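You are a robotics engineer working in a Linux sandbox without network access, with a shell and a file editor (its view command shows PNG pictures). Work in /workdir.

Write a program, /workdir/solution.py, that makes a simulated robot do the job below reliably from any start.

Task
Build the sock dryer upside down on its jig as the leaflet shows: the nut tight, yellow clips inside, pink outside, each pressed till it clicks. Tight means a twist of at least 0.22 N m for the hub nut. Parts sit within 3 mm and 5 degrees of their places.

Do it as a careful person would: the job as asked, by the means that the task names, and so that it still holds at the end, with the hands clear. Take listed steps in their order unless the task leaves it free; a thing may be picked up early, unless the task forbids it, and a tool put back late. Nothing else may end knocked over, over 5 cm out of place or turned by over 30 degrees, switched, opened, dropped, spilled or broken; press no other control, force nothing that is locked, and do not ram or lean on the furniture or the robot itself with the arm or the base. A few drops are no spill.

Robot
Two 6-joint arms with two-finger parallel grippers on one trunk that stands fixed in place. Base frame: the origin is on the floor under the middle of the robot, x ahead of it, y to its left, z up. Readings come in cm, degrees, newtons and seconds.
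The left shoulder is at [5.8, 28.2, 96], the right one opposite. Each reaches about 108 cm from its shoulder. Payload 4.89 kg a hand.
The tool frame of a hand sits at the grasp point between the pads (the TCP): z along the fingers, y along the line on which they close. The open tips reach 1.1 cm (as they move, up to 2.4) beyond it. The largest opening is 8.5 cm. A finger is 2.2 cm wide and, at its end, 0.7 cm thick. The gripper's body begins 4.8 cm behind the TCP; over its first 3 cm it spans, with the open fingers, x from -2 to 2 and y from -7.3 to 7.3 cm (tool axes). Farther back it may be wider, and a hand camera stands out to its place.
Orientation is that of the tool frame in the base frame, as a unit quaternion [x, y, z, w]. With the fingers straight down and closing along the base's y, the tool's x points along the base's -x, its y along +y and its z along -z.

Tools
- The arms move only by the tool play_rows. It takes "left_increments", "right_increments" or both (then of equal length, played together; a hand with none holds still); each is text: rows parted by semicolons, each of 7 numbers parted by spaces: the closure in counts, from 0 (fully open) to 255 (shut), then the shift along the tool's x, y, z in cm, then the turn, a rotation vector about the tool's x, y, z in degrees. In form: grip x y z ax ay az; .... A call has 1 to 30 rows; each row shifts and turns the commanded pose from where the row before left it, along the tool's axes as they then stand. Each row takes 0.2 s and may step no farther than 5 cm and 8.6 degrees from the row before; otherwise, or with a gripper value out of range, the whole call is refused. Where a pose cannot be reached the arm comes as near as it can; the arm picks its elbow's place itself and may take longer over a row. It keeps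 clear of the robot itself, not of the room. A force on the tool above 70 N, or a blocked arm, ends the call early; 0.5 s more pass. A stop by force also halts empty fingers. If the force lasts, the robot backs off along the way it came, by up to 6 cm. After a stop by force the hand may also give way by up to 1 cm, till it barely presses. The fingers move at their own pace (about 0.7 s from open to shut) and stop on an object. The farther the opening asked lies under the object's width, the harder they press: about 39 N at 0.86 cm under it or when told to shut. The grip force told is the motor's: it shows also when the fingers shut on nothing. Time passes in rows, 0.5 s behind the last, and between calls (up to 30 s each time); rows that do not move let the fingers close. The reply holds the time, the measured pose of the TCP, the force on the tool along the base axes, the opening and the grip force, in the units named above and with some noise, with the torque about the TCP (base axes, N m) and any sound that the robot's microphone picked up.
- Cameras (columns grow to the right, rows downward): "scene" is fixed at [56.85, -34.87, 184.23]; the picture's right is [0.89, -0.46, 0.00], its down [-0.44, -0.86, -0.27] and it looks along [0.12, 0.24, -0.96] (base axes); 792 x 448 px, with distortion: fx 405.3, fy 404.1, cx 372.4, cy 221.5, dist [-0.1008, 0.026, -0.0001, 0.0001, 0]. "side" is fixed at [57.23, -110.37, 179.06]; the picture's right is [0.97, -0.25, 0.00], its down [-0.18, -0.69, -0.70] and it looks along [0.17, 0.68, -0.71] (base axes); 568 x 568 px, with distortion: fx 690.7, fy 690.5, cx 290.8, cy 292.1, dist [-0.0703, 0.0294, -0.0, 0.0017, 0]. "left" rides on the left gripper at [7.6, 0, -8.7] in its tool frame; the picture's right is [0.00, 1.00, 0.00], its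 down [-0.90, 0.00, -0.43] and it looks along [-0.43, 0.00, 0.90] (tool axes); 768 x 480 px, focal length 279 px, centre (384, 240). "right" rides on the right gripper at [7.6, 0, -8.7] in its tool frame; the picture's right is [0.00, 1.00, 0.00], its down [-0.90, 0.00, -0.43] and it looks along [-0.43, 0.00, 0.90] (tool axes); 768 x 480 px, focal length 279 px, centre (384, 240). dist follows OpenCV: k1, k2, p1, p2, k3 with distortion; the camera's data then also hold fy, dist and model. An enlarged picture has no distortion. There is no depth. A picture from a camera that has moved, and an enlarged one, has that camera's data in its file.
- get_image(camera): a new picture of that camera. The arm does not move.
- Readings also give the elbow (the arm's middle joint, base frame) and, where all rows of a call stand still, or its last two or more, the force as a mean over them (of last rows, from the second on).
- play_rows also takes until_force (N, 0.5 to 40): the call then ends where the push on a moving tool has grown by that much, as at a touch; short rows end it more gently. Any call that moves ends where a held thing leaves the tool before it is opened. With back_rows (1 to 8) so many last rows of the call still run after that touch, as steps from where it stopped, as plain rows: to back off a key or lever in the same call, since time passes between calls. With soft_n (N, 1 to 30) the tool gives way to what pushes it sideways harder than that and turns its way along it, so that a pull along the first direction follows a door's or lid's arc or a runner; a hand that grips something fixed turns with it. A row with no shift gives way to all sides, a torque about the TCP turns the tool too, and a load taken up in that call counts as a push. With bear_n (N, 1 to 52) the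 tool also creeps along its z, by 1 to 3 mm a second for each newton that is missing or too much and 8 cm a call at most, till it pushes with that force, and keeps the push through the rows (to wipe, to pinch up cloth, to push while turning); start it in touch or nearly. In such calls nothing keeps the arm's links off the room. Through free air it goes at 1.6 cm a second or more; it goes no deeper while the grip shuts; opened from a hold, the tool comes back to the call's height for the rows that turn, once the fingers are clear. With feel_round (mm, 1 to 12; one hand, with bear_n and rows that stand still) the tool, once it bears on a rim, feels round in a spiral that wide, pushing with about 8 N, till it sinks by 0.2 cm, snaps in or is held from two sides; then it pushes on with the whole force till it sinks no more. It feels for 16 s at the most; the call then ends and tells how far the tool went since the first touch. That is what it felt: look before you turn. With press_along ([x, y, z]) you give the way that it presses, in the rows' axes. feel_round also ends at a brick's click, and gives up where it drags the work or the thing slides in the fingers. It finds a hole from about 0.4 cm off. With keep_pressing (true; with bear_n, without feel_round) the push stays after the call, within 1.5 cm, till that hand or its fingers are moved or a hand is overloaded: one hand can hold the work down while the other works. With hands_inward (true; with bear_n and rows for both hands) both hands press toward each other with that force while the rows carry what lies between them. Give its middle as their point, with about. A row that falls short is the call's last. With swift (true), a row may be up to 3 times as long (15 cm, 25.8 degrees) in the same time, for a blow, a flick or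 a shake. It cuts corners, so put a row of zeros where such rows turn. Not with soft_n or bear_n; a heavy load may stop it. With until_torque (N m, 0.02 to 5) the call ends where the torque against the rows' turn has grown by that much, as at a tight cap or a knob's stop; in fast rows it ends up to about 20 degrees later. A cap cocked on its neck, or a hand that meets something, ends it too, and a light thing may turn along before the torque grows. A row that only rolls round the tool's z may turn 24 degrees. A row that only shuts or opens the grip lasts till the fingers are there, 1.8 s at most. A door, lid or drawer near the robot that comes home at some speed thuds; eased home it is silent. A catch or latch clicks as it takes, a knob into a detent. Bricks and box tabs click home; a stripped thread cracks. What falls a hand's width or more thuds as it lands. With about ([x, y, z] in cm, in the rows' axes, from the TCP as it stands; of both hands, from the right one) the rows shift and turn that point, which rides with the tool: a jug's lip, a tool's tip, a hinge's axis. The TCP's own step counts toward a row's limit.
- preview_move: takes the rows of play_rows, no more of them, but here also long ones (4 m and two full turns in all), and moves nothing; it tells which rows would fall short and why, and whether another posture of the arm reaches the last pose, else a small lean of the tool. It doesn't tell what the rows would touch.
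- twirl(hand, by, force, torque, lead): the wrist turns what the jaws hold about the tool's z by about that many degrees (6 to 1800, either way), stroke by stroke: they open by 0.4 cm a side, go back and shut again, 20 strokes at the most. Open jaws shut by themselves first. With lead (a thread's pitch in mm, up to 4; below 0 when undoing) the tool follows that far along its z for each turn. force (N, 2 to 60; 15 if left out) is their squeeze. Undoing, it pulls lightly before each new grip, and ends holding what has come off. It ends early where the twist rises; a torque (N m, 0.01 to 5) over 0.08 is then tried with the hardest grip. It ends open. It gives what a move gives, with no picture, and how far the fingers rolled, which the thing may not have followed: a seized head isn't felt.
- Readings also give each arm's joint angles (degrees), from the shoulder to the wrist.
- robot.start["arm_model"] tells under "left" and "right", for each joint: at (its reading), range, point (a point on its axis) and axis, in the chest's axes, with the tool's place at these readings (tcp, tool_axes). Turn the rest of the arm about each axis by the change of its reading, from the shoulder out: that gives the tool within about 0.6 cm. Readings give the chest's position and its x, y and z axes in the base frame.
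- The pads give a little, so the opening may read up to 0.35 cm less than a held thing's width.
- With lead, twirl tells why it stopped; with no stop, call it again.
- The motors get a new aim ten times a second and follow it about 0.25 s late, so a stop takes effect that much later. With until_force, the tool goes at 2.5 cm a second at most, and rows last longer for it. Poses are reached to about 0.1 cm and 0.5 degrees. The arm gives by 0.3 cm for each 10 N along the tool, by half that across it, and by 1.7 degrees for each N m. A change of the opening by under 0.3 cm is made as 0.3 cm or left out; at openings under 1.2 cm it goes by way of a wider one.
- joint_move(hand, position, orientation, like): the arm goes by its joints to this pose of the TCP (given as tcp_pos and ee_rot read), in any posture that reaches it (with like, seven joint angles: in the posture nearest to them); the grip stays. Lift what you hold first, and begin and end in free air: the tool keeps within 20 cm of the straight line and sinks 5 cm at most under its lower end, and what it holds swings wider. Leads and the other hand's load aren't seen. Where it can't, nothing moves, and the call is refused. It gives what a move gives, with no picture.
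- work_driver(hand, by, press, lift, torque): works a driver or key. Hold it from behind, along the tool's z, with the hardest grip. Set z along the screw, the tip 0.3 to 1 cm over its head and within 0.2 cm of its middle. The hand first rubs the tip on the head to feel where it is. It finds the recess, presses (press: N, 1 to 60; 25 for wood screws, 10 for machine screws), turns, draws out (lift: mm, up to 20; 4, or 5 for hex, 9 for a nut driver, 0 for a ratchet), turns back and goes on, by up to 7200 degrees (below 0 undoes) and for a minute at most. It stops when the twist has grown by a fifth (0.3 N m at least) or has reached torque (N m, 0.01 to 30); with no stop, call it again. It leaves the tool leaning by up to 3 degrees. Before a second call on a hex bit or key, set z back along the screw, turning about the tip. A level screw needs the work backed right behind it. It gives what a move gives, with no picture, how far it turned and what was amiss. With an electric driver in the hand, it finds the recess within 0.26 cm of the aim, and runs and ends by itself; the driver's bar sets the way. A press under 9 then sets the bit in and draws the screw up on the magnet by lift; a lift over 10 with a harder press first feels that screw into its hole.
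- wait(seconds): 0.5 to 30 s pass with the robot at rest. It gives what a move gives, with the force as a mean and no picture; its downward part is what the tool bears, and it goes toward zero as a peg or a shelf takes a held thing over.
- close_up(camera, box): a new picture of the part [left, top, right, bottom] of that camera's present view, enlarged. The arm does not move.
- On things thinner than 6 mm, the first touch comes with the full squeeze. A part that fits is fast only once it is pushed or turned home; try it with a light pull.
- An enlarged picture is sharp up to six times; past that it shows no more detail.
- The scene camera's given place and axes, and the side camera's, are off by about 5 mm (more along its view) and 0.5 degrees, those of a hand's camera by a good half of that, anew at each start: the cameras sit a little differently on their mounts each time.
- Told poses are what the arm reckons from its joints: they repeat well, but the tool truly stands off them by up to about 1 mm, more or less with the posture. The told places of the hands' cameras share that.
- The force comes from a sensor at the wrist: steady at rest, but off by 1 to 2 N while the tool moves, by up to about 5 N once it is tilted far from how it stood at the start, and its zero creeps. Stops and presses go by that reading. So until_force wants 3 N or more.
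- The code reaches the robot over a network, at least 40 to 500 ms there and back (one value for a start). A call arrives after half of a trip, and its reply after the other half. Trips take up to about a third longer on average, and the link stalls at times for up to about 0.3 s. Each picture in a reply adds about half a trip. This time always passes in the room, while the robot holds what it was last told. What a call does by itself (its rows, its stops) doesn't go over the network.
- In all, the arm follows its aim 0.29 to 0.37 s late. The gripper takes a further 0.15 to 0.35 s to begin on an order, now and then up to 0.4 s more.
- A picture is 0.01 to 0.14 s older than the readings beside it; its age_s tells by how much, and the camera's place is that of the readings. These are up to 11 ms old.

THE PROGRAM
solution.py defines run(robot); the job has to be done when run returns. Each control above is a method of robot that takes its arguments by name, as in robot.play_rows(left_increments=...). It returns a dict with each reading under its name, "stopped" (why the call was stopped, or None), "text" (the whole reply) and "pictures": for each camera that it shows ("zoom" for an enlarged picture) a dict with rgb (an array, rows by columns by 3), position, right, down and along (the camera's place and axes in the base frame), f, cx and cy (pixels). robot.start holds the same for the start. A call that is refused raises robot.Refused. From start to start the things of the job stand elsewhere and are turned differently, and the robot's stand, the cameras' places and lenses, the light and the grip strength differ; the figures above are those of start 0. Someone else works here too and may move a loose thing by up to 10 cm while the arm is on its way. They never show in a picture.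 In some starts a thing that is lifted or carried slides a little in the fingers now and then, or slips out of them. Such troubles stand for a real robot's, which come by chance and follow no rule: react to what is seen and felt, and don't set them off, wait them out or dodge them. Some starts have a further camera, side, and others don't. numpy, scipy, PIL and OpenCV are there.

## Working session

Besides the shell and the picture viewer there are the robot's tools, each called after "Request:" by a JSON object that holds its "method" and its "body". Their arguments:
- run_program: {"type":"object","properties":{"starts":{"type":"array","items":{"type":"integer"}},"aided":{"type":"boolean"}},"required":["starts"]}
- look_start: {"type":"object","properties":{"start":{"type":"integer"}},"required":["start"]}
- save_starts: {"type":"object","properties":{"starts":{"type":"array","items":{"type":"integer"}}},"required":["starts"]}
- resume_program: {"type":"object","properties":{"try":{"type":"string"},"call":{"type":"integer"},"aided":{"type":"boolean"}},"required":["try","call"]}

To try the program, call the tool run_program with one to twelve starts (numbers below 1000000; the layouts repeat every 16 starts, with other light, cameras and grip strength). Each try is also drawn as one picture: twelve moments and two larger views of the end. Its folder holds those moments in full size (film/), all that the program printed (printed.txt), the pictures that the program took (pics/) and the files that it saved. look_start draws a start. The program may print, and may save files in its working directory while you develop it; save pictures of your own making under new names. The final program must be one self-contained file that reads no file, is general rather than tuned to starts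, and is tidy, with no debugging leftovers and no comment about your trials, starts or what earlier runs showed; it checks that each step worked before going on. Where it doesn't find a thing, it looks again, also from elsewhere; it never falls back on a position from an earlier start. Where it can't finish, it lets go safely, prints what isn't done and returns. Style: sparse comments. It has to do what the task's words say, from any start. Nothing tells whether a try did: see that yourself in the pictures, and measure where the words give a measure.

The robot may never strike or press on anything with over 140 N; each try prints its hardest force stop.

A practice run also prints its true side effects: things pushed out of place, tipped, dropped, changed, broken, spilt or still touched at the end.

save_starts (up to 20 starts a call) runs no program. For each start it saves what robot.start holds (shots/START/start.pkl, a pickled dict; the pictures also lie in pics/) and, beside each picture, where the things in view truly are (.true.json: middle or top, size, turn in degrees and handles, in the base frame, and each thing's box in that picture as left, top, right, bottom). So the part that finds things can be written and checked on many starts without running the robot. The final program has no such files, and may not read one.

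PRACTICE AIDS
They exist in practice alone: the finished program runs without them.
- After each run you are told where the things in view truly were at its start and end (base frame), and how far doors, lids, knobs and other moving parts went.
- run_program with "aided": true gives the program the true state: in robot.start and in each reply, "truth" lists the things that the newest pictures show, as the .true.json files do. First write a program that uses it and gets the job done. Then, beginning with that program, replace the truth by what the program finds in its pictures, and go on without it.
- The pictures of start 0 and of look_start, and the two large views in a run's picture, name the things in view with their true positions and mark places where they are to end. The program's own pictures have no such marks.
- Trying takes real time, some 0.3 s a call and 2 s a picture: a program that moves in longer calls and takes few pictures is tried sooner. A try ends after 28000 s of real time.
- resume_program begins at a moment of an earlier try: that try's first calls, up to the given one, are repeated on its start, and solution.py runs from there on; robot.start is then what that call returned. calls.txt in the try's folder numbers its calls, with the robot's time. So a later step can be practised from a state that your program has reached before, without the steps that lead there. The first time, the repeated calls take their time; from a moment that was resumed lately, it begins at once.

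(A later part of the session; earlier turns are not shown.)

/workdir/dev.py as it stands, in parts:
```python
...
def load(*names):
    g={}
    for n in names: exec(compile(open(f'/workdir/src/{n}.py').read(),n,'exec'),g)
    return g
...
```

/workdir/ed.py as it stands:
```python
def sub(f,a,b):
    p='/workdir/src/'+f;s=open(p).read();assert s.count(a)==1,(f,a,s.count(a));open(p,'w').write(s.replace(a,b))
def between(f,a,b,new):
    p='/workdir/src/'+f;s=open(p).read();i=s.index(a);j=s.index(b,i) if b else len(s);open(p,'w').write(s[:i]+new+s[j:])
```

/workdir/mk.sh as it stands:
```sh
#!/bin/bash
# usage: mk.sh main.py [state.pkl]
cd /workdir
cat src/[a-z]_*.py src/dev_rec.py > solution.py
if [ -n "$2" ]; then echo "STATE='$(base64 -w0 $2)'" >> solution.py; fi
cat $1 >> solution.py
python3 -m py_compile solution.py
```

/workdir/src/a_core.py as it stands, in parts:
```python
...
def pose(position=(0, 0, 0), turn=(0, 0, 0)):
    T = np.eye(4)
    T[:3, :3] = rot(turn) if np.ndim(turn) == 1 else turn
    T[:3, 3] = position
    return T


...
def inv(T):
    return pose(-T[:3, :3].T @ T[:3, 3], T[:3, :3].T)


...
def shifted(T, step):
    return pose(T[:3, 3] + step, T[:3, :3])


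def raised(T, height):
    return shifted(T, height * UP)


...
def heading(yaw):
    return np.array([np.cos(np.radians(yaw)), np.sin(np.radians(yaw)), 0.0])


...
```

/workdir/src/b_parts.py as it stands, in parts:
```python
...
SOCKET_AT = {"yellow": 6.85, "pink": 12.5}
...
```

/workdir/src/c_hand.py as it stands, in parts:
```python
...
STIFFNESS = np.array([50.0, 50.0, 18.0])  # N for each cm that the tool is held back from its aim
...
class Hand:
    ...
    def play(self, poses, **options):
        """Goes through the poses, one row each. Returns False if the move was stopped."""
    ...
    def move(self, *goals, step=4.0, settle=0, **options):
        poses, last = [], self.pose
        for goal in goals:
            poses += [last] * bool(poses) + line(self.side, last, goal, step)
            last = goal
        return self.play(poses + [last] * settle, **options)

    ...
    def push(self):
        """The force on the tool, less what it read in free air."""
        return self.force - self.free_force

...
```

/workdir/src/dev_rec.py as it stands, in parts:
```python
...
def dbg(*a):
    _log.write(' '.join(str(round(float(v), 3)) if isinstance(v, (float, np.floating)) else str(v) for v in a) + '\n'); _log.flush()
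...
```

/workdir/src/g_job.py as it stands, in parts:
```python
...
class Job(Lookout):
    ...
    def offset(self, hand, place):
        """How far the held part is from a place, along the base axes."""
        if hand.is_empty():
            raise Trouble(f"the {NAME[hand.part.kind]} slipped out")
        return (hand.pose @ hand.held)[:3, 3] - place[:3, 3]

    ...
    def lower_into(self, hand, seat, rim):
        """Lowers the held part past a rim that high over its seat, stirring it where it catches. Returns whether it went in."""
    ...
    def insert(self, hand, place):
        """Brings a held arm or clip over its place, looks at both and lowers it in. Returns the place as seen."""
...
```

```bash
cd /workdir; cp -r src src_bak6; python3 - <<'E'
from ed import *
between('g_job.py','    def lower_into(self, hand, seat, rim):','    def insert(self, hand, place):','''    def lower_into(self, hand, seat, rim):
        """Lowers the held part past a rim that high over its seat, feeling round where it catches. Returns whether it went in."""
        for height in (rim + 0.5, rim + 0.25):
            hand.move(raised(seat, height) @ inv(hand.held), settle=1)
        dbg("off", self.offset(hand, seat))
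        hand.free_force, hand.heard = hand.force, ""
        hand.move(raised(seat, -0.3) @ inv(hand.held), step=0.2, until_force=6)
        dbg("off", self.offset(hand, seat))
        for radius in (0.07, 0.13, 0.2, 0.3):
            height, down = self.offset(hand, seat)[2], (-hand.pose[2, :3]).round(3).tolist()
            if height < 0.3:
                break
            if radius > 0.15 and hand.part.kind in SOCKET_AT:
                hand.play([hand.pose] * 2, bear_n=6, feel_round=4, press_along=down)
            else:
                middle = raised(seat, height) @ inv(hand.held)
                if height < rim - 0.08:
                    middle[:2, 3] = hand.pose[:2, 3] + hand.push()[:2] / STIFFNESS[:2]
                circle = [shifted(middle, radius * heading(angle)) for angle in range(0, 390, 30)]
                hand.play(circle + [middle] * 2, bear_n=4, press_along=down)
            dbg("stir", radius, self.offset(hand, seat))
        return self.offset(hand, seat)[2] < 0.45

''')
E
sed -n '/def lower_into/,/def aim_arm/p' src/g_job.py | head -50; cat t2.py; ./mk.sh t2.py runs/030_start47/state_487.pkl
```

```text
    def lower_into(self, hand, seat, rim):
        """Lowers the held part past a rim that high over its seat, feeling round where it catches. Returns whether it went in."""
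        for height in (rim + 0.5, rim + 0.25):
            hand.move(raised(seat, height) @ inv(hand.held), settle=1)
        dbg("off", self.offset(hand, seat))
        hand.free_force, hand.heard = hand.force, ""
        hand.move(raised(seat, -0.3) @ inv(hand.held), step=0.2, until_force=6)
        dbg("off", self.offset(hand, seat))
        for radius in (0.07, 0.13, 0.2, 0.3):
            height, down = self.offset(hand, seat)[2], (-hand.pose[2, :3]).round(3).tolist()
            if height < 0.3:
                break
            if radius > 0.15 and hand.part.kind in SOCKET_AT:
                hand.play([hand.pose] * 2, bear_n=6, feel_round=4, press_along=down)
            else:
                middle = raised(seat, height) @ inv(hand.held)
                if height < rim - 0.08:
                    middle[:2, 3] = hand.pose[:2, 3] + hand.push()[:2] / STIFFNESS[:2]
                circle = [shifted(middle, radius * heading(angle)) for angle in range(0, 390, 30)]
                hand.play(circle + [middle] * 2, bear_n=4, press_along=down)
            dbg("stir", radius, self.offset(hand, seat))
        return self.offset(hand, seat)[2] < 0.45

    def insert(self, hand, place):
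        """Brings a held arm or clip over its place, looks at both and lowers it in. Returns the place as seen."""
        kind = hand.part.kind
        for _ in range(3):
            seat = self.aim_arm(hand, place) if kind == "arm" else self.aim_clip(hand, place)
            if self.lower_into(hand, seat, HUB_TOP - RIB_TOP if kind == "arm" else PEG_LENGTH):
                return seat
            hand.rise(1)
        raise Trouble(f"the {NAME[kind]} doesn't go into its place")

    # ---- arms

    def add_arm(self):
        part, hand, grip, (place, spoke) = self.next_move("arm", [spoke for spoke in SPOKES if spoke not in self.built("arm")])
        self.pick(hand, part, grip)
        if spoke is None:
            return self.put_down(hand, place)
        if spoke == MEETING:
            return self.hand_over(hand, place)
        part.pose = seat = self.insert(hand, place)
        part.fallen = False
        self.let_go(hand, "arm")
        self.measure(hand, part, (0.8,) + FINE)
        dbg("seated", (inv(seat) @ part.pose)[:3, 3], turn_between(seat, part.pose))
        if distance(part.pose, seat) > 0.3:
            raise self.lose(part)
        part.pose, part.spoke = self.jig @ inv(hand.jig) @ part.pose, spoke
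def main(robot):
    job=restore(robot,STATE)
    job.recover()
    job.build();job.finish()
```

```bash
cd /workdir; ./mk.sh t1.py; cat t1.py; cat sm.sh; cat rl.sh
```

```text
def main(robot):
    job=Job(robot)
    job.build();job.finish()
#!/bin/bash
# summary of runs
for d in "$@"; do echo "== $d: $(tail -1 $d/printed.txt | cut -c1-100) snaps $(grep -c 'heard: snap' $d/log.txt | awk '{print $1/2}') grip $(grep -m1 -A3 '^held' $d/log.txt | grep -o 'w 1[.0-9]* [.0-9]*' | head -1)"
grep "TROUBLE\|Error\|^tight\|left the tool" $d/log.txt | cut -c1-130
echo "stirs: $(grep '^stir' $d/log.txt | awk '{print $2}' | sort | uniq -c | tr -s ' \n' ' ') press: $(grep '^pressed' $d/log.txt | sed 's/\].*//' | awk '{printf "%d ", $NF}')"
echo "dryer checks: $(grep -c ^dryer $d/log.txt); last $(grep ^dryer $d/log.txt | tail -1 | sed "s/\].*//") $(grep ^misses $d/log.txt | tail -1)"
done
#!/bin/bash
# recovery digest of a run
grep -n -v "^   #\|^       \[\|^off\|^checkpoint\|^base\|^jig\|^slid\|^collars" $1/log.txt | sed -e 's/(array(\[\[.*//' -e 's/array//g' -e 's/  */ /g' -e 's/T:est-true/T/' | cut -c1-${2:-150} | uniq -f1
```

Request:
{"method": "run_program", "body": {"starts": [49,50,52,54,57]}}

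```text
start 49: the program ran to its end; ended at 1367 s after 658 calls; force stops 0; side effects: none; picture: runs/034_start49/film.png
truly, at the start (base frame, cm): dryer arm middle [70.6, 19.6, 74.7], turned 38.0 degrees; dryer arm middle [73.7, -22.8, 74.7], turned -44.0 degrees; dryer arm middle [101.2, 44.1, 74.7], turned 94.0 degrees; dryer arm middle [100.8, -11.3, 74.7], turned -111.0 degrees; dryer arm middle [101.9, 33.9, 74.7], turned -180.0 degrees; dryer arm middle [89.0, -43.5, 74.7], turned 171.0 degrees; hub nut middle [99.0, 22.1, 75.2], turned 127.0 degrees; yellow sock clip middle [85.0, 38.0, 78.0], turned -90.0 degrees; yellow sock clip middle [85.0, 32.5, 78.0], turned -90.0 degrees; yellow sock clip middle [85.0, 27.0, 78.0], turned -90.0 degrees; yellow sock clip middle [90.6, 38.0, 78.0], turned -90.0 degrees; yellow sock clip middle [90.6, 32.5, 78.0], turned -90.0 degrees; yellow sock clip middle [90.6, 27.0, 78.0], turned -90.0 degrees; pink sock clip middle [85.0, -25.0, 78.0], turned -90.0 degrees; pink sock clip middle [85.0, -30.5, 78.0], turned -90.0 degrees; pink sock clip middle [85.0, -36.0, 78.0], turned -90.0 degrees
truly, at the end (base frame, cm): dryer arm middle [83.4, 9.8, 76.3], turned 89.0 degrees; dryer arm middle [83.3, -7.7, 76.3], turned -90.0 degrees; dryer arm middle [90.9, 5.4, 76.3], turned 30.0 degrees; dryer arm middle [75.8, 5.5, 76.3], turned 149.0 degrees; dryer arm middle [90.9, -3.4, 76.3], turned -30.0 degrees; dryer arm middle [75.7, -3.2, 76.3], turned -150.0 degrees; hub nut middle [83.3, 1.1, 78.0], turned -103.0 degrees; yellow sock clip middle [75.5, 5.7, 79.4], turned -31.0 degrees; yellow sock clip middle [83.4, 10.1, 79.4], turned -91.0 degrees; yellow sock clip middle [91.1, -3.6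, 79.4], turned 150.0 degrees; yellow sock clip middle [75.4, -3.4, 79.4], turned 30.0 degrees; yellow sock clip middle [83.3, -8.0, 79.4], turned 90.0 degrees; yellow sock clip middle [91.2, 5.6, 79.4], turned 30.0 degrees; pink sock clip middle [96.0, -6.4, 79.4], turned 150.0 degrees; pink sock clip middle [83.3, -13.6, 79.4], turned 89.0 degrees; pink sock clip middle [70.7, 8.5, 79.4], turned -31.0 degrees
Trouble: the right hand was stopped on its way.
Trouble: the right hand was stopped on its way.
Trouble: the pink clip lay awkwardly and must be laid down anew.
The dryer is built.

start 50: the program ran to its end; ended at 1070 s after 522 calls; force stops 0; side effects: none; picture: runs/034_start50/film.png
truly, at the start (base frame, cm): dryer arm middle [65.5, 10.4, 74.7], turned -27.0 degrees; dryer arm middle [63.8, -36.7, 74.7], turned -61.0 degrees; dryer arm middle [65.2, 3.1, 74.7], turned -3.0 degrees; dryer arm middle [67.0, -57.1, 74.7], turned -65.0 degrees; dryer arm middle [76.0, 30.4, 74.7], turned -90.0 degrees; dryer arm middle [84.3, -58.8, 74.7], turned -177.0 degrees; hub nut middle [96.3, -30.9, 75.2], turned -97.0 degrees; yellow sock clip middle [80.0, 23.0, 78.0], turned -90.0 degrees; yellow sock clip middle [80.0, 17.5, 78.0], turned -90.0 degrees; yellow sock clip middle [80.0, 12.0, 78.0], turned -90.0 degrees; yellow sock clip middle [85.6, 23.0, 78.0], turned -90.0 degrees; yellow sock clip middle [85.6, 17.5, 78.0], turned -90.0 degrees; yellow sock clip middle [85.6, 12.0, 78.0], turned -90.0 degrees; pink sock clip middle [80.0, -40.0, 78.0], turned -90.0 degrees; pink sock clip middle [80.0, -45.5, 78.0], turned -90.0 degrees; pink sock clip middle [80.0, -51.0, 78.0], turned -90.0 degrees
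truly, at the end (base frame, cm): dryer arm middle [85.8, -9.6, 76.3], turned 30.0 degrees; dryer arm middle [78.1, -22.8, 76.3], turned -91.0 degrees; dryer arm middle [70.6, -9.6, 76.3], turned 150.0 degrees; dryer arm middle [70.6, -18.4, 76.3], turned -150.0 degrees; dryer arm middle [85.8, -18.4, 76.3], turned -29.0 degrees; dryer arm middle [78.2, -5.2, 76.3], turned 90.0 degrees; hub nut middle [78.2, -14.0, 78.0], turned -16.0 degrees; yellow sock clip middle [78.1, -23.1, 79.4], turned 90.0 degrees; yellow sock clip middle [86.1, -18.5, 79.4], turned 151.0 degrees; yellow sock clip middle [86.1, -9.4, 79.4], turned -149.0 degrees; yellow sock clip middle [70.4, -18.6, 79.4], turned 30.0 degrees; yellow sock clip middle [70.3, -9.4, 79.4], turned 150.0 degrees; yellow sock clip middle [78.2, -4.9, 79.4], turned -90.0 degrees; pink sock clip middle [91.0, -21.3, 79.4], turned 150.0 degrees; pink sock clip middle [78.0, -28.7, 79.4], turned 89.0 degrees; pink sock clip middle [65.5, -6.6, 79.4], turned -30.0 degrees
The dryer is built.

start 52: the program ran to its end; ended at 1242 s after 532 calls; force stops 0; side effects: none; picture: runs/034_start52/film.png
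truly, at the start (base frame, cm): dryer arm middle [70.2, 23.4, 74.7], turned 69.0 degrees; dryer arm middle [64.2, -24.6, 74.7], turned -71.0 degrees; dryer arm middle [93.5, 43.3, 74.7], turned -8.0 degrees; dryer arm middle [83.5, -17.9, 74.7], turned -159.0 degrees; dryer arm middle [73.3, 39.7, 74.7], turned 74.0 degrees; dryer arm middle [68.5, -42.5, 74.7], turned 95.0 degrees; hub nut middle [106.8, 34.5, 75.2], turned -164.0 degrees; yellow sock clip middle [80.0, 38.0, 78.0], turned -90.0 degrees; yellow sock clip middle [80.0, 32.5, 78.0], turned -90.0 degrees; yellow sock clip middle [80.0, 27.0, 78.0], turned -90.0 degrees; yellow sock clip middle [85.6, 38.0, 78.0], turned -90.0 degrees; yellow sock clip middle [85.6, 32.5, 78.0], turned -90.0 degrees; yellow sock clip middle [85.6, 27.0, 78.0], turned -90.0 degrees; pink sock clip middle [80.0, -25.0, 78.0], turned -90.0 degrees; pink sock clip middle [80.0, -30.5, 78.0], turned -90.0 degrees; pink sock clip middle [80.0, -36.0, 78.0], turned -90.0 degrees
truly, at the end (base frame, cm): dryer arm middle [70.7, -3.3, 76.3], turned -150.0 degrees; dryer arm middle [78.3, -7.8, 76.3], turned -90.0 degrees; dryer arm middle [85.9, -3.4, 76.3], turned -30.0 degrees; dryer arm middle [78.4, 9.8, 76.3], turned 90.0 degrees; dryer arm middle [85.9, 5.3, 76.3], turned 30.0 degrees; dryer arm middle [70.7, 5.4, 76.3], turned 150.0 degrees; hub nut middle [78.3, 1.0, 78.0], turned -24.0 degrees; yellow sock clip middle [70.4, 5.6, 79.4], turned 150.0 degrees; yellow sock clip middle [78.4, 10.1, 79.4], turned -90.0 degrees; yellow sock clip middle [86.2, -3.5, 79.4], turned 151.0 degrees; yellow sock clip middle [70.4, -3.5, 79.4], turned 29.0 degrees; yellow sock clip middle [78.3, -8.1, 79.4], turned 89.0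 degrees; yellow sock clip middle [86.2, 5.5, 79.4], turned -151.0 degrees; pink sock clip middle [91.0, -6.3, 79.4], turned 150.0 degrees; pink sock clip middle [78.3, -13.7, 79.4], turned 90.0 degrees; pink sock clip middle [65.6, -6.3, 79.4], turned -150.0 degrees
Trouble: the right hand was stopped on its way.
The dryer is built.

start 54: the program ran to its end; ended at 1280 s after 589 calls; force stops 0; side effects: none; picture: runs/034_start54/film.png
truly, at the start (base frame, cm): dryer arm middle [101.5, 32.4, 74.7], turned 69.0 degrees; dryer arm middle [64.3, -32.5, 74.7], turned -109.0 degrees; dryer arm middle [64.7, 33.1, 74.7], turned 66.0 degrees; dryer arm middle [73.3, -25.7, 74.7], turned 80.0 degrees; dryer arm middle [72.2, 31.3, 74.7], turned 80.0 degrees; dryer arm middle [60.2, -1.6, 74.7], turned 95.0 degrees; hub nut middle [95.0, 17.7, 75.2], turned -129.0 degrees; yellow sock clip middle [80.0, 38.0, 78.0], turned -90.0 degrees; yellow sock clip middle [80.0, 32.5, 78.0], turned -90.0 degrees; yellow sock clip middle [80.0, 27.0, 78.0], turned -90.0 degrees; yellow sock clip middle [85.6, 38.0, 78.0], turned -90.0 degrees; yellow sock clip middle [85.6, 32.5, 78.0], turned -90.0 degrees; yellow sock clip middle [85.6, 27.0, 78.0], turned -90.0 degrees; pink sock clip middle [80.0, -25.0, 78.0], turned -90.0 degrees; pink sock clip middle [80.0, -30.5, 78.0], turned -90.0 degrees; pink sock clip middle [80.0, -36.0, 78.0], turned -90.0 degrees
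truly, at the end (base frame, cm): dryer arm middle [85.9, 5.4, 76.3], turned 31.0 degrees; dryer arm middle [78.2, -7.8, 76.3], turned -90.0 degrees; dryer arm middle [78.2, 9.7, 76.3], turned 90.0 degrees; dryer arm middle [85.9, -3.4, 76.3], turned -30.0 degrees; dryer arm middle [70.6, 5.3, 76.3], turned 151.0 degrees; dryer arm middle [70.7, -3.5, 76.3], turned -149.0 degrees; hub nut middle [78.3, 1.0, 78.0], turned 159.0 degrees; yellow sock clip middle [70.3, 5.4, 79.4], turned -28.0 degrees; yellow sock clip middle [78.2, 10.1, 79.4], turned -89.0 degrees; yellow sock clip middle [86.1, -3.6, 79.4], turned 150.0 degrees; yellow sock clip middle [70.4, -3.7, 79.4], turned 30.0 degrees; yellow sock clip middle [78.2, -8.2, 79.4], turned 89.0 degrees; yellow sock clip middle [86.1, 5.6, 79.4], turned -149.0 degrees; pink sock clip middle [91.0, -6.3, 79.4], turned 150.0 degrees; pink sock clip middle [78.2, 15.7, 79.4], turned 90.0 degrees; pink sock clip middle [65.6, -6.5, 79.4], turned 31.0 degrees
Trouble: the left hand was stopped on its way.
Trouble: the right hand was stopped on its way.
Trouble: the right hand was stopped on its way.
The dryer is built.

start 57: the program ran to its end; ended at 1122 s after 531 calls; force stops 0; side effects: none; picture: runs/034_start57/film.png
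truly, at the start (base frame, cm): dryer arm middle [85.7, 6.6, 74.7], turned 165.0 degrees; dryer arm middle [72.0, -44.8, 74.7], turned 13.0 degrees; dryer arm middle [107.2, 17.1, 74.7], turned 17.0 degrees; dryer arm middle [80.4, -33.2, 74.7], turned 5.0 degrees; dryer arm middle [79.1, 26.8, 74.7], turned -92.0 degrees; dryer arm middle [103.1, -49.1, 74.7], turned 69.0 degrees; hub nut middle [95.8, -30.0, 75.2], turned -97.0 degrees; yellow sock clip middle [85.0, 23.0, 78.0], turned -90.0 degrees; yellow sock clip middle [85.0, 17.5, 78.0], turned -90.0 degrees; yellow sock clip middle [85.0, 12.0, 78.0], turned -90.0 degrees; yellow sock clip middle [90.6, 23.0, 78.0], turned -90.0 degrees; yellow sock clip middle [90.6, 17.5, 78.0], turned -90.0 degrees; yellow sock clip middle [90.6, 12.0, 78.0], turned -90.0 degrees; pink sock clip middle [85.0, -40.0, 78.0], turned -90.0 degrees; pink sock clip middle [85.0, -45.5, 78.0], turned -90.0 degrees; pink sock clip middle [85.0, -51.0, 78.0], turned -90.0 degrees
truly, at the end (base frame, cm): dryer arm middle [91.0, -9.6, 76.3], turned 30.0 degrees; dryer arm middle [83.3, -22.8, 76.3], turned -90.0 degrees; dryer arm middle [91.0, -18.4, 76.3], turned -30.0 degrees; dryer arm middle [75.7, -18.3, 76.3], turned -150.0 degrees; dryer arm middle [83.4, -5.2, 76.3], turned 89.0 degrees; dryer arm middle [75.8, -9.6, 76.3], turned 149.0 degrees; hub nut middle [83.4, -14.0, 78.0], turned -38.0 degrees; yellow sock clip middle [75.5, -9.4, 79.4], turned -31.0 degrees; yellow sock clip middle [91.3, -18.6, 79.4], turned 150.0 degrees; yellow sock clip middle [91.3, -9.5, 79.4], turned -150.0 degrees; yellow sock clip middle [75.4, -18.5, 79.4], turned -151.0 degrees; yellow sock clip middle [83.3, -23.1, 79.4],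 turned 91.0 degrees; yellow sock clip middle [83.4, -4.9, 79.4], turned -90.0 degrees; pink sock clip middle [96.1, -21.4, 79.4], turned 150.0 degrees; pink sock clip middle [83.4, 0.7, 79.4], turned -90.0 degrees; pink sock clip middle [70.5, -21.2, 79.4], turned 29.0 degrees
The dryer is built.
```

```bash
cd /workdir; ./sm.sh runs/034_start*; for s in 49 52 54; do echo == $s; grep -B4 -A1 "TROUBLE" runs/034_start$s/log.txt | cut -c1-400; done
```

```text
== runs/034_start49: The dryer is built. snaps 12 grip w 1.41 39.6
tight 0.58
   #380 play_ r t 812.4 [94.53, -11.99, 85.2] F [0.2, -0.6, 0.2] M [0.09, 0.04, -0.03] w 0.0 32.2  ['stopped in row 14 (right hand
TROUBLE the right hand was stopped on its way
   #426 play_ r t 903.1 [94.91, -10.46, 85.29] F [0.5, 0.1, 0.3] M [0.01, 0.06, -0.08] w 0.0 32.1  ['stopped in row 9 (right hand)
TROUBLE the right hand was stopped on its way
TROUBLE the pink clip lay awkwardly and must be laid down anew
stirs:  5 0.07 3 0.13 1 0.2  press: 13 26 28 22 25 20 16 28 14 22 18 15 
dryer checks: 11; last dryer [ 0.062  0.078 -0.934  1.106  0.861  0.443  0.255  0.862  0.252 misses [ 0.037 -0.116 -0.244 -0.222  0.009 -0.087]
== runs/034_start50: The dryer is built. snaps 12 grip w 1.39 37.1
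tight 0.55
stirs:  11 0.07 3 0.13  press: 19 20 19 24 22 17 22 25 27 27 22 21 
dryer checks: 11; last dryer [-0.046  0.016 -0.4    0.872  0.792  0.454  0.546 -0.394  0.968 misses [ 0.124  0.116  0.005 -0.021 -0.235  0.099]
== runs/034_start52: The dryer is built. snaps 12 grip w 1.4 46.4
tight 0.42
   #470 play_ r t 1101.7 [80.47, -24.63, 90.29] F [1.3, 0.0, -0.6] M [0.06, 0.19, 0.03] w 0.0 37.9  ['stopped in row 8 (right hand
TROUBLE the right hand was stopped on its way
stirs:  13 0.07 3 0.13 1 0.2  press: 26 22 17 15 27 21 20 12 18 17 27 27 
dryer checks: 7; last dryer [-0.002  0.016 -0.559  0.113  0.198  0.614  0.301  0.596  0.907 misses [-0.104 -0.099 -0.023 -0.094 -0.017  0.066]
== runs/034_start54: The dryer is built. snaps 12 grip w 1.4 37.0
tight 0.42
   #276 play_ l t 668.7 [80.07, 26.85, 90.48] F [0.7, 0.3, -0.8] M [-0.02, 0.09, 0.03] w 0.0 30.2  ['stopped in row 5 (left hand):
TROUBLE the left hand was stopped on its way
   #457 play_ r t 1007.5 [81.96, -22.64, 83.76] F [-0.3, -0.4, 0.5] M [0.05, -0.04, 0.01] w 0.0 30.3  ['stopped in row 13 (right h
TROUBLE the right hand was stopped on its way
   #477 play_ r t 1052.8 [82.24, -19.43, 81.87] F [-0.9, 0.1, 0.3] M [-0.01, -0.12, 0.06] w 0.0 29.4  ['stopped in row 5 (right ha
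TROUBLE the right hand was stopped on its way
stirs:  9 0.07 1 0.13  press: 23 22 30 23 17 24 23 19 18 23 18 24 
dryer checks: 9; last dryer [-0.002  0.001 -0.04   0.856  0.522  1.078  0.633 -0.321  0.134 misses [ 0.178  0.106  0.225  0.126 -0.082  0.019]
== runs/034_start57: The dryer is built. snaps 12 grip w 1.41 33.7
tight 0.6
stirs:  10 0.07 5 0.13 4 0.2  press: 27 13 17 21 14 13 16 24 18 21 26 21 
dryer checks: 10; last dryer [ 0.062 -0.011 -0.395  0.194 -0.01  -0.089 -0.31   0.12   0.357 misses [-0.1   -0.166 -0.143 -0.129 -0.014 -0.002]
== 49
measure pink [ 0.022 -0.038  0.02  -0.235 -0.041 -0.347] 0.677 96 
   #378 play_ r t 807.7 [90.55, -25.1, 80.39] F [-0.2, -0.5, 0.9] M [0.02, 0.0, -0.04] w 1.21 40.2  
   #379 play_ r t 808.9 [90.57, -25.11, 81.87] F [0.4, -0.3, 0.3] M [0.02, 0.08, -0.01] w 1.21 39.4  
   #380 play_ r t 812.4 [94.53, -11.99, 85.2] F [0.2, -0.6, 0.2] M [0.09, 0.04, -0.03] w 0.0 32.2  ['stopped in row 14 (right hand): the held thing left the tool; the commanded pose is now the measured one']
TROUBLE the right hand was stopped on its way
   #381 wait r t 813.5 [94.51, -11.96, 85.23] F [1.0, -0.5, 0.6] M [0.08, 0.17, -0.04] w 0.0 32.3 {'seconds': 0.5} 
--
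measure pink [ 0.015  0.001  0.003 -0.461  0.005  0.285] 0.968 93 
   #424 play_ r t 899.4 [90.65, -24.94, 80.42] F [0.7, 0.8, 0.3] M [-0.06, 0.09, -0.08] w 1.21 39.8  
   #425 play_ r t 900.6 [90.63, -24.92, 81.9] F [0.7, 0.5, -0.6] M [-0.07, 0.06, -0.11] w 1.21 39.5  
   #426 play_ r t 903.1 [94.91, -10.46, 85.29] F [0.5, 0.1, 0.3] M [0.01, 0.06, -0.08] w 0.0 32.1  ['stopped in row 9 (right hand): the held thing left the tool; the commanded pose is now the measured one']
TROUBLE the right hand was stopped on its way
   #427 wait r t 904.3 [94.92, -10.46, 85.28] F [0.4, -0.1, 0.3] M [0.03, 0.04, -0.07] w 0.0 32.4 {'seconds': 0.5} 
--
   #441 play_ r t 940.3 [93.1, -13.56, 78.97] F [0.3, -0.1, 1.4] M [-0.02, 0.11, -0.05] w 2.4 0.0  
   #442 play_ r t 942.0 [93.13, -13.55, 76.92] F [0.4, 0.2, 0.7] M [-0.03, 0.1, -0.06] w 2.4 0.1 {'until_force': 5} 
   #443 play_ r t 943.6 [93.13, -13.55, 76.91] F [0.7, 0.2, 0.7] M [-0.04, 0.13, -0.06] w 1.8 39.8  
   #444 play_ r t 945.6 [93.1, -13.49, 85.44] F [0.3, -0.4, -0.2] M [0.06, 0.06, -0.04] w 1.76 40.0  
TROUBLE the pink clip lay awkwardly and must be laid down anew
   #445 wait r t 946.7 [93.1, -13.49, 85.42] F [0.1, -0.5, -0.6] M [0.08, 0.03, -0.04] w 1.76 40.2 {'seconds': 0.5} 
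== 52
measure pink [-0.008 -0.027  0.013 -0.264  0.053  0.246] 0.956 90 
   #468 play_ r t 1097.6 [85.59, -35.88, 80.39] F [1.1, -0.1, -0.2] M [0.04, 0.16, 0.03] w 1.2 47.2  
   #469 play_ r t 1099.1 [85.58, -35.89, 81.86] F [1.4, 0.2, -1.1] M [0.02, 0.2, 0.01] w 1.2 46.4  
   #470 play_ r t 1101.7 [80.47, -24.63, 90.29] F [1.3, 0.0, -0.6] M [0.06, 0.19, 0.03] w 0.0 37.9  ['stopped in row 8 (right hand): the held thing left the tool; the commanded pose is now the measured one']
TROUBLE the right hand was stopped on its way
   #471 wait r t 1103.1 [80.48, -24.67, 90.3] F [1.4, 0.1, -0.8] M [0.02, 0.22, 0.01] w 0.0 37.9 {'seconds': 0.5} 
== 54
measure yellow [ 0.004  0.017 -0.008  0.65  -0.161 -0.598] 0.967 90 
   #274 play_ l t 665.7 [80.04, 27.04, 80.46] F [-0.1, 0.0, 0.8] M [0.0, 0.01, 0.01] w 1.21 36.9  
   #275 play_ l t 667.0 [80.01, 27.02, 81.87] F [0.2, -0.2, -0.8] M [0.05, 0.01, 0.01] w 1.21 36.0  
   #276 play_ l t 668.7 [80.07, 26.85, 90.48] F [0.7, 0.3, -0.8] M [-0.02, 0.09, 0.03] w 0.0 30.2  ['stopped in row 5 (left hand): the held thing left the tool; the commanded pose is now the measured one']
TROUBLE the left hand was stopped on its way
   #277 wait r t 670.0 [39.99, -38.06, 103.9] F [-0.1, -0.3, 0.3] M [0.05, -0.02, 0.0] w 2.39 0.0 {'seconds': 0.5} 
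--
measure pink [ 0.005 -0.024  0.014 -0.21  -0.077 -0.141] 0.978 92 
   #455 play_ r t 1002.5 [85.49, -30.54, 80.41] F [0.4, 0.3, 0.9] M [-0.04, 0.05, 0.05] w 1.21 36.6  
   #456 play_ r t 1003.8 [85.48, -30.52, 81.94] F [-0.3, 0.3, -0.2] M [-0.03, -0.07, 0.0] w 1.21 35.9  
   #457 play_ r t 1007.5 [81.96, -22.64, 83.76] F [-0.3, -0.4, 0.5] M [0.05, -0.04, 0.01] w 0.0 30.3  ['stopped in row 13 (right hand): the held thing left the tool; the commanded pose is now the measured one']
TROUBLE the right hand was stopped on its way
   #458 wait r t 1008.8 [81.96, -22.64, 83.76] F [0.0, 0.1, 0.3] M [-0.01, -0.01, 0.02] w 0.0 29.7 {'seconds': 0.5} 
--
   #474 play_ r t 1047.8 [81.91, -18.15, 76.72] F [-1.6, 0.0, 0.1] M [-0.02, -0.17, 0.13] w 2.81 0.0 {'until_force': 5} 
   #475 play_ r t 1049.5 [81.91, -18.14, 76.72] F [-1.6, -0.2, 0.2] M [0.0, -0.17, 0.13] w 2.0 36.8  
   #476 play_ r t 1050.8 [81.9, -18.14, 78.21] F [-1.7, 0.4, -0.4] M [-0.12, -0.17, 0.13] w 2.0 36.4  
   #477 play_ r t 1052.8 [82.24, -19.43, 81.87] F [-0.9, 0.1, 0.3] M [-0.01, -0.12, 0.06] w 0.0 29.4  ['stopped in row 5 (right hand): the held thing left the tool; the commanded pose is now the measured one']
TROUBLE the right hand was stopped on its way
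   #478 wait r t 1054.2 [82.25, -19.41, 81.86] F [-0.7, 0.1, 0.0] M [-0.02, -0.07, 0.05] w 0.0 30.0 {'seconds': 0.5} 
```

View /workdir/runs/034_start54/film.png

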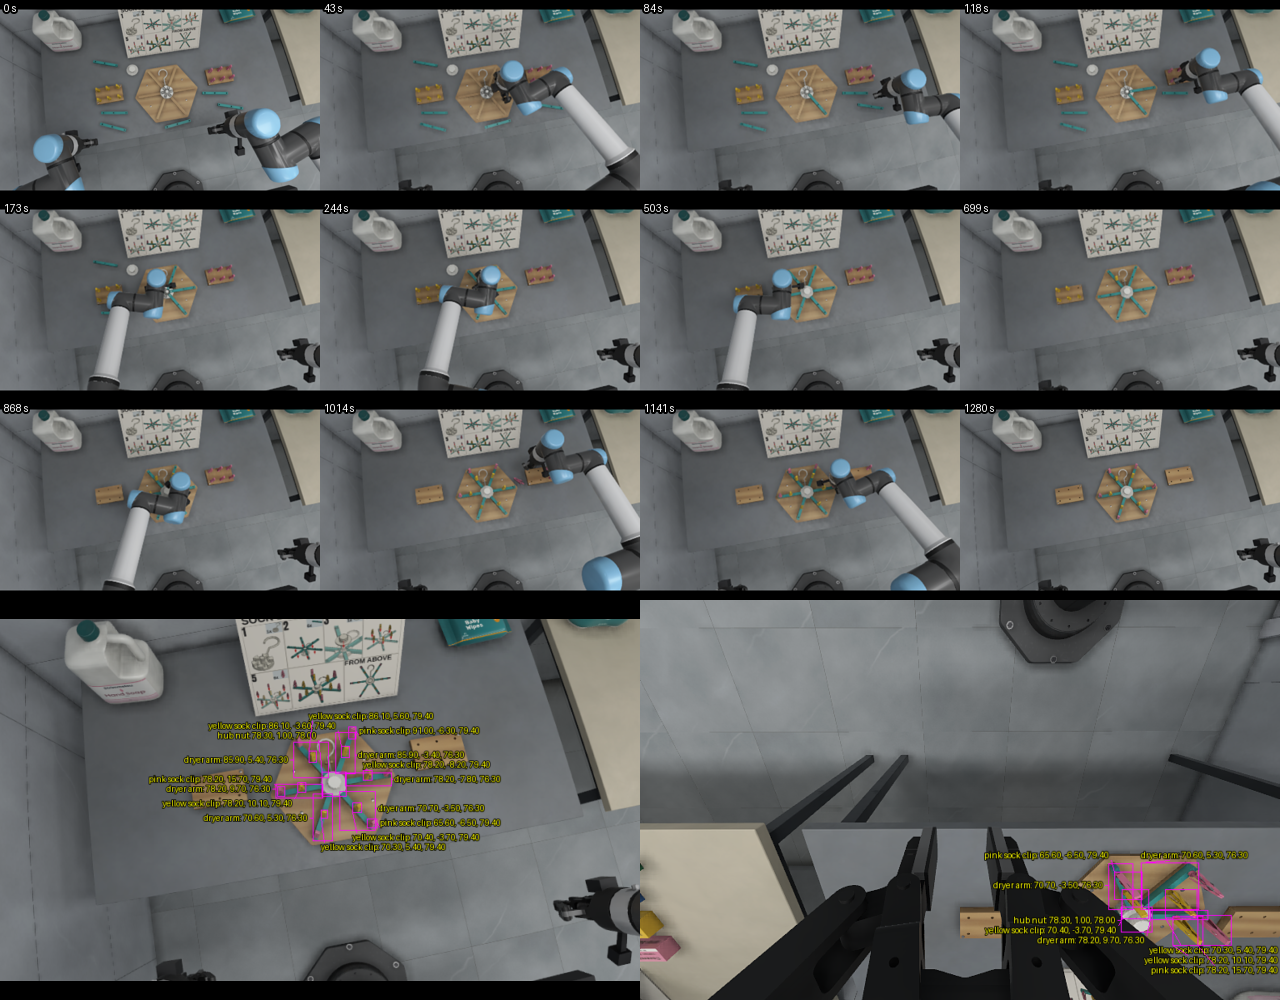

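```bash
cd /workdir; ./rl.sh runs/034_start54 170 | sed -n '/TROUBLE/,$p' | head -150; ls runs/034_start54 runs/034_start54/film
```

```text
424:TROUBLE the left hand was stopped on its way
431:spots yellow [80.052 26.835 74. ] [([80.955, 26.807, 75.5 ])]
438:inspect yellow [80.955 26.807 75.5 ] 
441:settled [0. 0. 0.] 
444:plan yellow 3.586 left (([0. , 0. , 5.8]), ([-0.985, 0. , -0.174]), ([ 0.174, 0. , -0.985]), ([86.147, -3.651, 76.001]), -30)
447:measure yellow [ 0.038 0.003 -0.009 -0.132 0.21 -0.124] 0.957 93 
455:held yellow [ 0. -0.01 -0.032 0.07 -0.332 0.028] 0.886 44 
466:pressed [-1.8 -0.2 22.6] 0.13 heard: snap
471:plan yellow 1.547 left (([0. , 0. , 5.8]), ([ 0.985, -0. , -0.174]), ([-0.174, 0. , -0.985]), ([78.387, 10.211, 76. ]), 90)
474:measure yellow [-0.051 -0.038 0.007 -0.393 0.023 -0.035] 0.979 96 
478:measure yellow [-0.026 0.045 0.008 0.02 -0.009 -0.328] 0.99 96 
484:held yellow [ 0.073 -0.022 0.013 -0.086 -0.181 -0.003] 1.0 43 
492:stir 0.07 [ 0.06 -0.084 0.134]
497:pressed [-3.5 0.8 30.1] 0.13 heard: snap
502:plan yellow 2.753 left (([0. , 0. , 5.8]), ([-0.985, 0. , -0.174]), ([ 0.174, 0. , -0.985]), ([78.205, -8.088, 76.002]), -90)
505:measure yellow [ 0. 0.02 -0.014 0.535 -0.07 -0.259] 0.979 96 
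509:measure yellow [ 0.005 0.014 0.002 0.179 -0.072 -0.373] 0.947 94 
515:held yellow [ 0.02 -0.018 -0.011 0.056 0.331 0.027] 0.909 44 
525:pressed [-3.2 2.6 23.6] 0.14 heard: snap
530:plan yellow 2.305 left (([0. , 0. , 5.8]), ([ 0.985, -0. , -0.174]), ([-0.174, 0. , -0.985]), ([70.404, 5.678, 76.001]), 150)
533:measure yellow [-0.072 -0.033 0.009 -0.463 0.03 -0.42 ] 0.991 106 
537:measure yellow [ 0.009 0.037 0.015 0.258 -0.06 0.367] 0.978 90 
543:held yellow [ 0.073 -0.015 -0.01 -0.078 -0.091 -0.013] 0.956 45 
552:pressed [-1.9 1.5 17.5] 0.11 heard: snap
557:plan yellow 2.949 left (([0. , 0. , 5.8]), ([-0.985, 0. , -0.174]), ([ 0.174, 0. , -0.985]), ([70.345, -3.454, 76.002]), -150)
560:measure yellow [-0.011 0.005 -0.004 0.477 0.022 0.034] 0.991 106 
564:measure yellow [-0.002 -0.02 0.003 -0.165 -0.025 -0.071] 1.0 95 
571:held yellow [ 0.025 -0.014 -0.017 -0.05 -0.166 0.02 ] 0.978 46 
579:stir 0.07 [ 0.066 -0.042 0.151]
583:pressed [-3.6 0.3 24.3] 0.12 heard: snap
588:plan pink 5.081 right (([0. , 0. , 5.8]), ([-0.94 , 0. , -0.342]), ([ 0.342, 0. , -0.94 ]), ([90.937, 8.278, 76.002]), 30)
593:measure pink [-0.188 0.024 0.015 -0.294 0.124 0.21 ] 0.989 91 
597:measure pink [ 0.025 0.001 0.015 -0.335 -0.021 0.032] 0.78 91 
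603:held pink [ 0.02 -0.065 0.073 -0.191 -1.319 0.03 ] 0.963 54 
611:stir 0.07 [0.092 0.038 0.176]
616:pressed [-1.2 0.1 23.7] 0.11 heard: snap
621:plan pink 1.432 right (([0. , 0. , 5.8]), ([-0.985, 0. , -0.174]), ([ 0.174, 0. , -0.985]), ([90.802, -6.619, 76.007]), -30)
624:measure pink [-0.179 0.072 0.013 -0.093 0.214 0.482] 1.0 96 
628:measure pink [-0.001 -0.024 0.012 -0.102 0.032 0.195] 0.989 90 
634:held pink [ 0.01 -0.066 0.048 -0.161 -0.637 -0.001] 0.936 47 
642:stir 0.07 [ 0.007 -0.007 0.17 ]
646:pressed [-1. -0.3 19.6] 0.12 heard: snap
651:plan pink 3.141 right (([0. , 0. , 5.8]), ([ 0.985, -0. , -0.174]), ([-0.174, 0. , -0.985]), ([78.127, 15.625, 76.013]), 90)
654:measure pink [-0.225 0.065 0.006 -0.836 0.186 -0.833] 0.907 97 
658:measure pink [ 0.009 0.023 0.003 -0.076 -0.003 0.25 ] 0.878 90 
665:held pink [-0.076 -0.063 -0.037 -0.055 0.324 0.132] 0.96 50 
674:pressed [-3. -1.6 18.6] 0.13 heard: snap
679:plan pink 1.229 right (([0. , 0. , 5.8]), ([-0.985, 0. , -0.174]), ([ 0.174, 0. , -0.985]), ([ 78.131, -13.871, 76.006]), -90)
682:measure pink [-0.165 0.081 0.013 0. 0.188 0.116] 0.99 99 
686:measure pink [ 0.005 -0.024 0.014 -0.21 -0.077 -0.141] 0.978 92 
690:TROUBLE the right hand was stopped on its way
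697:spots pink [ 81.467 -22.655 74. ] [([ 81.54 , -18.621, 75.5 ])]
704:inspect pink [ 81.54 -18.621 75.5 ] 
707:settled [-0.002 0.01 -0.174] 
710:plan pink 11.255 right (([-0. , 2.197, 3.705]), ([-0. , 0.5 , -0.866]), ([ 0. , -0.866, -0.5 ]), ([ 85.631, -25.157, 74.6 ]), None)
713:measure pink [ 0.111 0.114 0.004 -0.001 -0. -0.412] 0.624 189 
719:TROUBLE the right hand was stopped on its way
727:spots pink [ 82.64 -19.64 74. ] [([ 82.238, -19.653, 75.5 ])]
734:inspect pink [ 82.238 -19.653 75.5 ] 
737:settled [ 0.013 -0.008 -0.253] 
740:plan pink 10.751 right (([-0. , 2.197, 3.705]), ([-0. , 0.5 , -0.866]), ([ 0. , -0.866, -0.5 ]), ([ 85.631, -25.157, 74.6 ]), None)
743:measure pink [ 0.077 0.142 0.005 -0.002 -0.001 0.109] 0.603 189 
751:held pink [-0.113 -0.063 0.009 -0.112 -0.218 -0.042] 0.683 164 
762:measure pink [-0.261 -0.059 0.026 -0.092 0.487 -0.234] 0.713 150 
764:plan pink 0.891 right (([0. , 0. , 5.8]), ([-0.985, 0. , -0.174]), ([ 0.174, 0. , -0.985]), ([ 78.131, -13.871, 76.006]), -90)
767:measure pink [ 0.187 0.031 0.011 0.113 -0.45 -0.578] 1.0 97 
771:measure pink [-0.002 -0.016 0.014 -0.066 0.052 0.318] 0.978 90 
777:held pink [ 0.016 -0.064 0.03 -0.141 -0.051 0.056] 0.958 48 
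785:stir 0.07 [0.016 0.002 0.962]
787:stir 0.13 [0.038 0.055 0.182]
791:pressed [-2.2 0.1 23.8] 0.1 heard: snap
796:plan pink 2.261 right (([0. , 0. , 5.8]), ([ 0.985, -0. , -0.174]), ([-0.174, 0. , -0.985]), ([65.285, -6.5 , 76.001]), -150)
799:measure pink [-0.208 0.055 0.013 0.02 0.264 -0.915] 1.0 99 
803:measure pink [-0.019 0.02 0.027 0.652 0.021 -0.391] 0.958 96 
809:held pink [-0.055 -0.048 0.023 -0.047 -0.201 0.052] 0.875 48 
818:stir 0.07 [0.044 0.065 0.14 ]
821:pressed [-1.6 -1. 18.4] 0.14 heard: snap
826:plan pink 3.25 right (([0. , 0. , 5.8]), ([-0.985, 0. , -0.174]), ([ 0.174, 0. , -0.985]), ([65.267, 8.129, 76.011]), 150)
829:measure pink [-0.187 0.102 0.014 -0.146 0.173 0.181] 1.0 96 
833:measure pink [ 0.024 -0.037 0.014 -0.161 -0.022 -0.005] 0.978 90 
839:held pink [ 0.021 -0.06 0.044 -0.147 -0.386 0.013] 0.955 44 
847:stir 0.07 [-0.021 -0.043 0.169]
851:pressed [-1.8 -1.9 24.3] 0.13 heard: snap
859:dryer [-0.061 0.013 0.245 0.817 0.402 1.926 0.611 -0.433 0.136] [0.905 0.766 0.66 0.784 0.811 0.782 0.779 0.875] [-0.024 0.021 0.089]
860:misses [ 0.283 0.212 0.502 0.155 -0.092 0.074]
871:dryer [-0.031 0.073 -0.984 0.845 0.457 1.05 0.644 -0.344 0.129] [0.946 0.793 0.794 0.817 0.865 0.732 0.764 0.875] [-0.023 0.02 0.085]
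872:misses [ 0.01 -0.123 -0.073 -0.193 -0.361 -0.178]
883:dryer [-0.002 0.001 -0.04 0.856 0.522 1.078 0.633 -0.321 0.134] [0.919 0.83 0.726 0.756 0.802 0.789 0.743 0.857] [-0.023 0.021 0.083]
884:misses [ 0.178 0.106 0.225 0.126 -0.082 0.019]
runs/034_start54:
calls.txt
film
film.png
log.pkl
log.txt
pics
printed.txt
solution.py
state_118.pkl
state_137.pkl
state_151.pkl
state_169.pkl
state_176.pkl
state_183.pkl
state_196.pkl
state_20.pkl
state_205.pkl
state_214.pkl
state_224.pkl
state_235.pkl
state_246.pkl
state_249.pkl
state_268.pkl
state_279.pkl
state_308.pkl
state_329.pkl
state_348.pkl
state_366.pkl
state_387.pkl
state_39.pkl
state_410.pkl
state_430.pkl
state_449.pkl
state_460.pkl
state_481.pkl
state_506.pkl
state_527.pkl
state_546.pkl
state_566.pkl
state_576.pkl
state_585.pkl
state_587.pkl
state_59.pkl
state_78.pkl
state_99.pkl

runs/034_start54/film:
00_0s.png
01_43s.png
02_84s.png
03_118s.png
04_173s.png
05_244s.png
06_503s.png
07_699s.png
08_868s.png
09_1014s.png
10_1141s.png
11_1280s.png
```

```bash
cd /workdir; grep -l "crack" runs/*/log.txt; grep -h "^tight" runs/*/log.txt | awk '{print $2}' | sort -n | tr '\n' ' '; echo; grep -oh "heard: [a-z ,]*" runs/*/log.txt | sort | uniq -c; python3 - <<'E'
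import pickle
for s in (43,44,45,46,47):
    start,log=pickle.load(open(f'runs/030_start{s}/log.pkl','rb'))
    tw=max(i for i,(n,k,r) in enumerate(log) if n=='twirl')
    out=[];last=None
    for i,(n,k,r) in enumerate(log[tw:],tw):
        tr=r.get('truth')
        if not tr: continue
        th=tr['things'] if isinstance(tr,dict) else tr
        for t in th:
            if 'nut' in t['name']:
                v=(t['yaw'],t['centre'][2])
                if v!=last: out.append((i,)+v); last=v
    print(s,tw,out)
E
```

```text
0.38 0.39 0.41 0.42 0.42 0.43 0.44 0.44 0.44 0.45 0.45 0.46 0.46 0.46 0.47 0.48 0.53 0.55 0.55 0.55 0.56 0.58 0.6 0.69 
    589 heard: snap
      5 heard: thud
43 175 [(175, -162.0, 78.0), (179, -164.0, 78.0), (180, -163.0, 78.0), (209, -162.0, 78.0), (227, -163.0, 78.0), (231, -162.0, 78.0), (232, -163.0, 78.0), (285, -162.0, 78.0), (306, -163.0, 78.0), (387, -162.0, 78.0), (414, -163.0, 78.0), (416, -162.0, 78.0), (452, -161.0, 78.0), (453, -162.0, 78.0)]
44 192 [(192, -157.0, 78.0), (195, -159.0, 78.0), (299, -158.0, 78.0), (318, -159.0, 78.0), (401, -158.0, 78.0), (402, -159.0, 78.0), (418, -158.0, 78.0), (490, -159.0, 78.0), (499, -158.0, 78.0)]
45 178 [(178, -173.0, 78.0), (182, -175.0, 78.0), (183, -178.0, 78.0), (184, 179.0, 78.0), (310, 180.0, 78.0), (370, 179.0, 78.0), (414, 180.0, 78.0), (434, -180.0, 78.0), (481, -179.0, 78.0), (511, 179.0, 78.0), (519, 180.0, 78.0), (520, -180.0, 78.0)]
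46 188 [(188, 148.0, 78.0), (192, 146.0, 78.0), (193, 143.0, 78.0), (340, 144.0, 78.0), (345, 143.0, 78.0), (407, 144.0, 78.0)]
47 188 [(188, 79.0, 78.0), (191, 78.0, 78.0), (192, 76.0, 78.0), (211, 77.0, 78.0), (212, 76.0, 78.0), (221, 77.0, 78.0), (222, 78.0, 78.0), (231, 77.0, 78.0), (232, 76.0, 78.0), (241, 77.0, 78.0), (242, 78.0, 78.0), (252, 77.0, 78.0), (261, 76.0, 78.1), (262, 76.0, 78.0), (270, 77.0, 78.0), (271, 78.0, 78.0), (282, 76.0, 78.0), (292, 77.0, 78.0), (293, 78.0, 78.0), (303, 76.0, 78.0), (326, 77.0, 78.0), (479, 78.0, 78.0), (480, 77.0, 78.0), (484, 78.0, 78.0), (728, 77.0, 78.0)]
```

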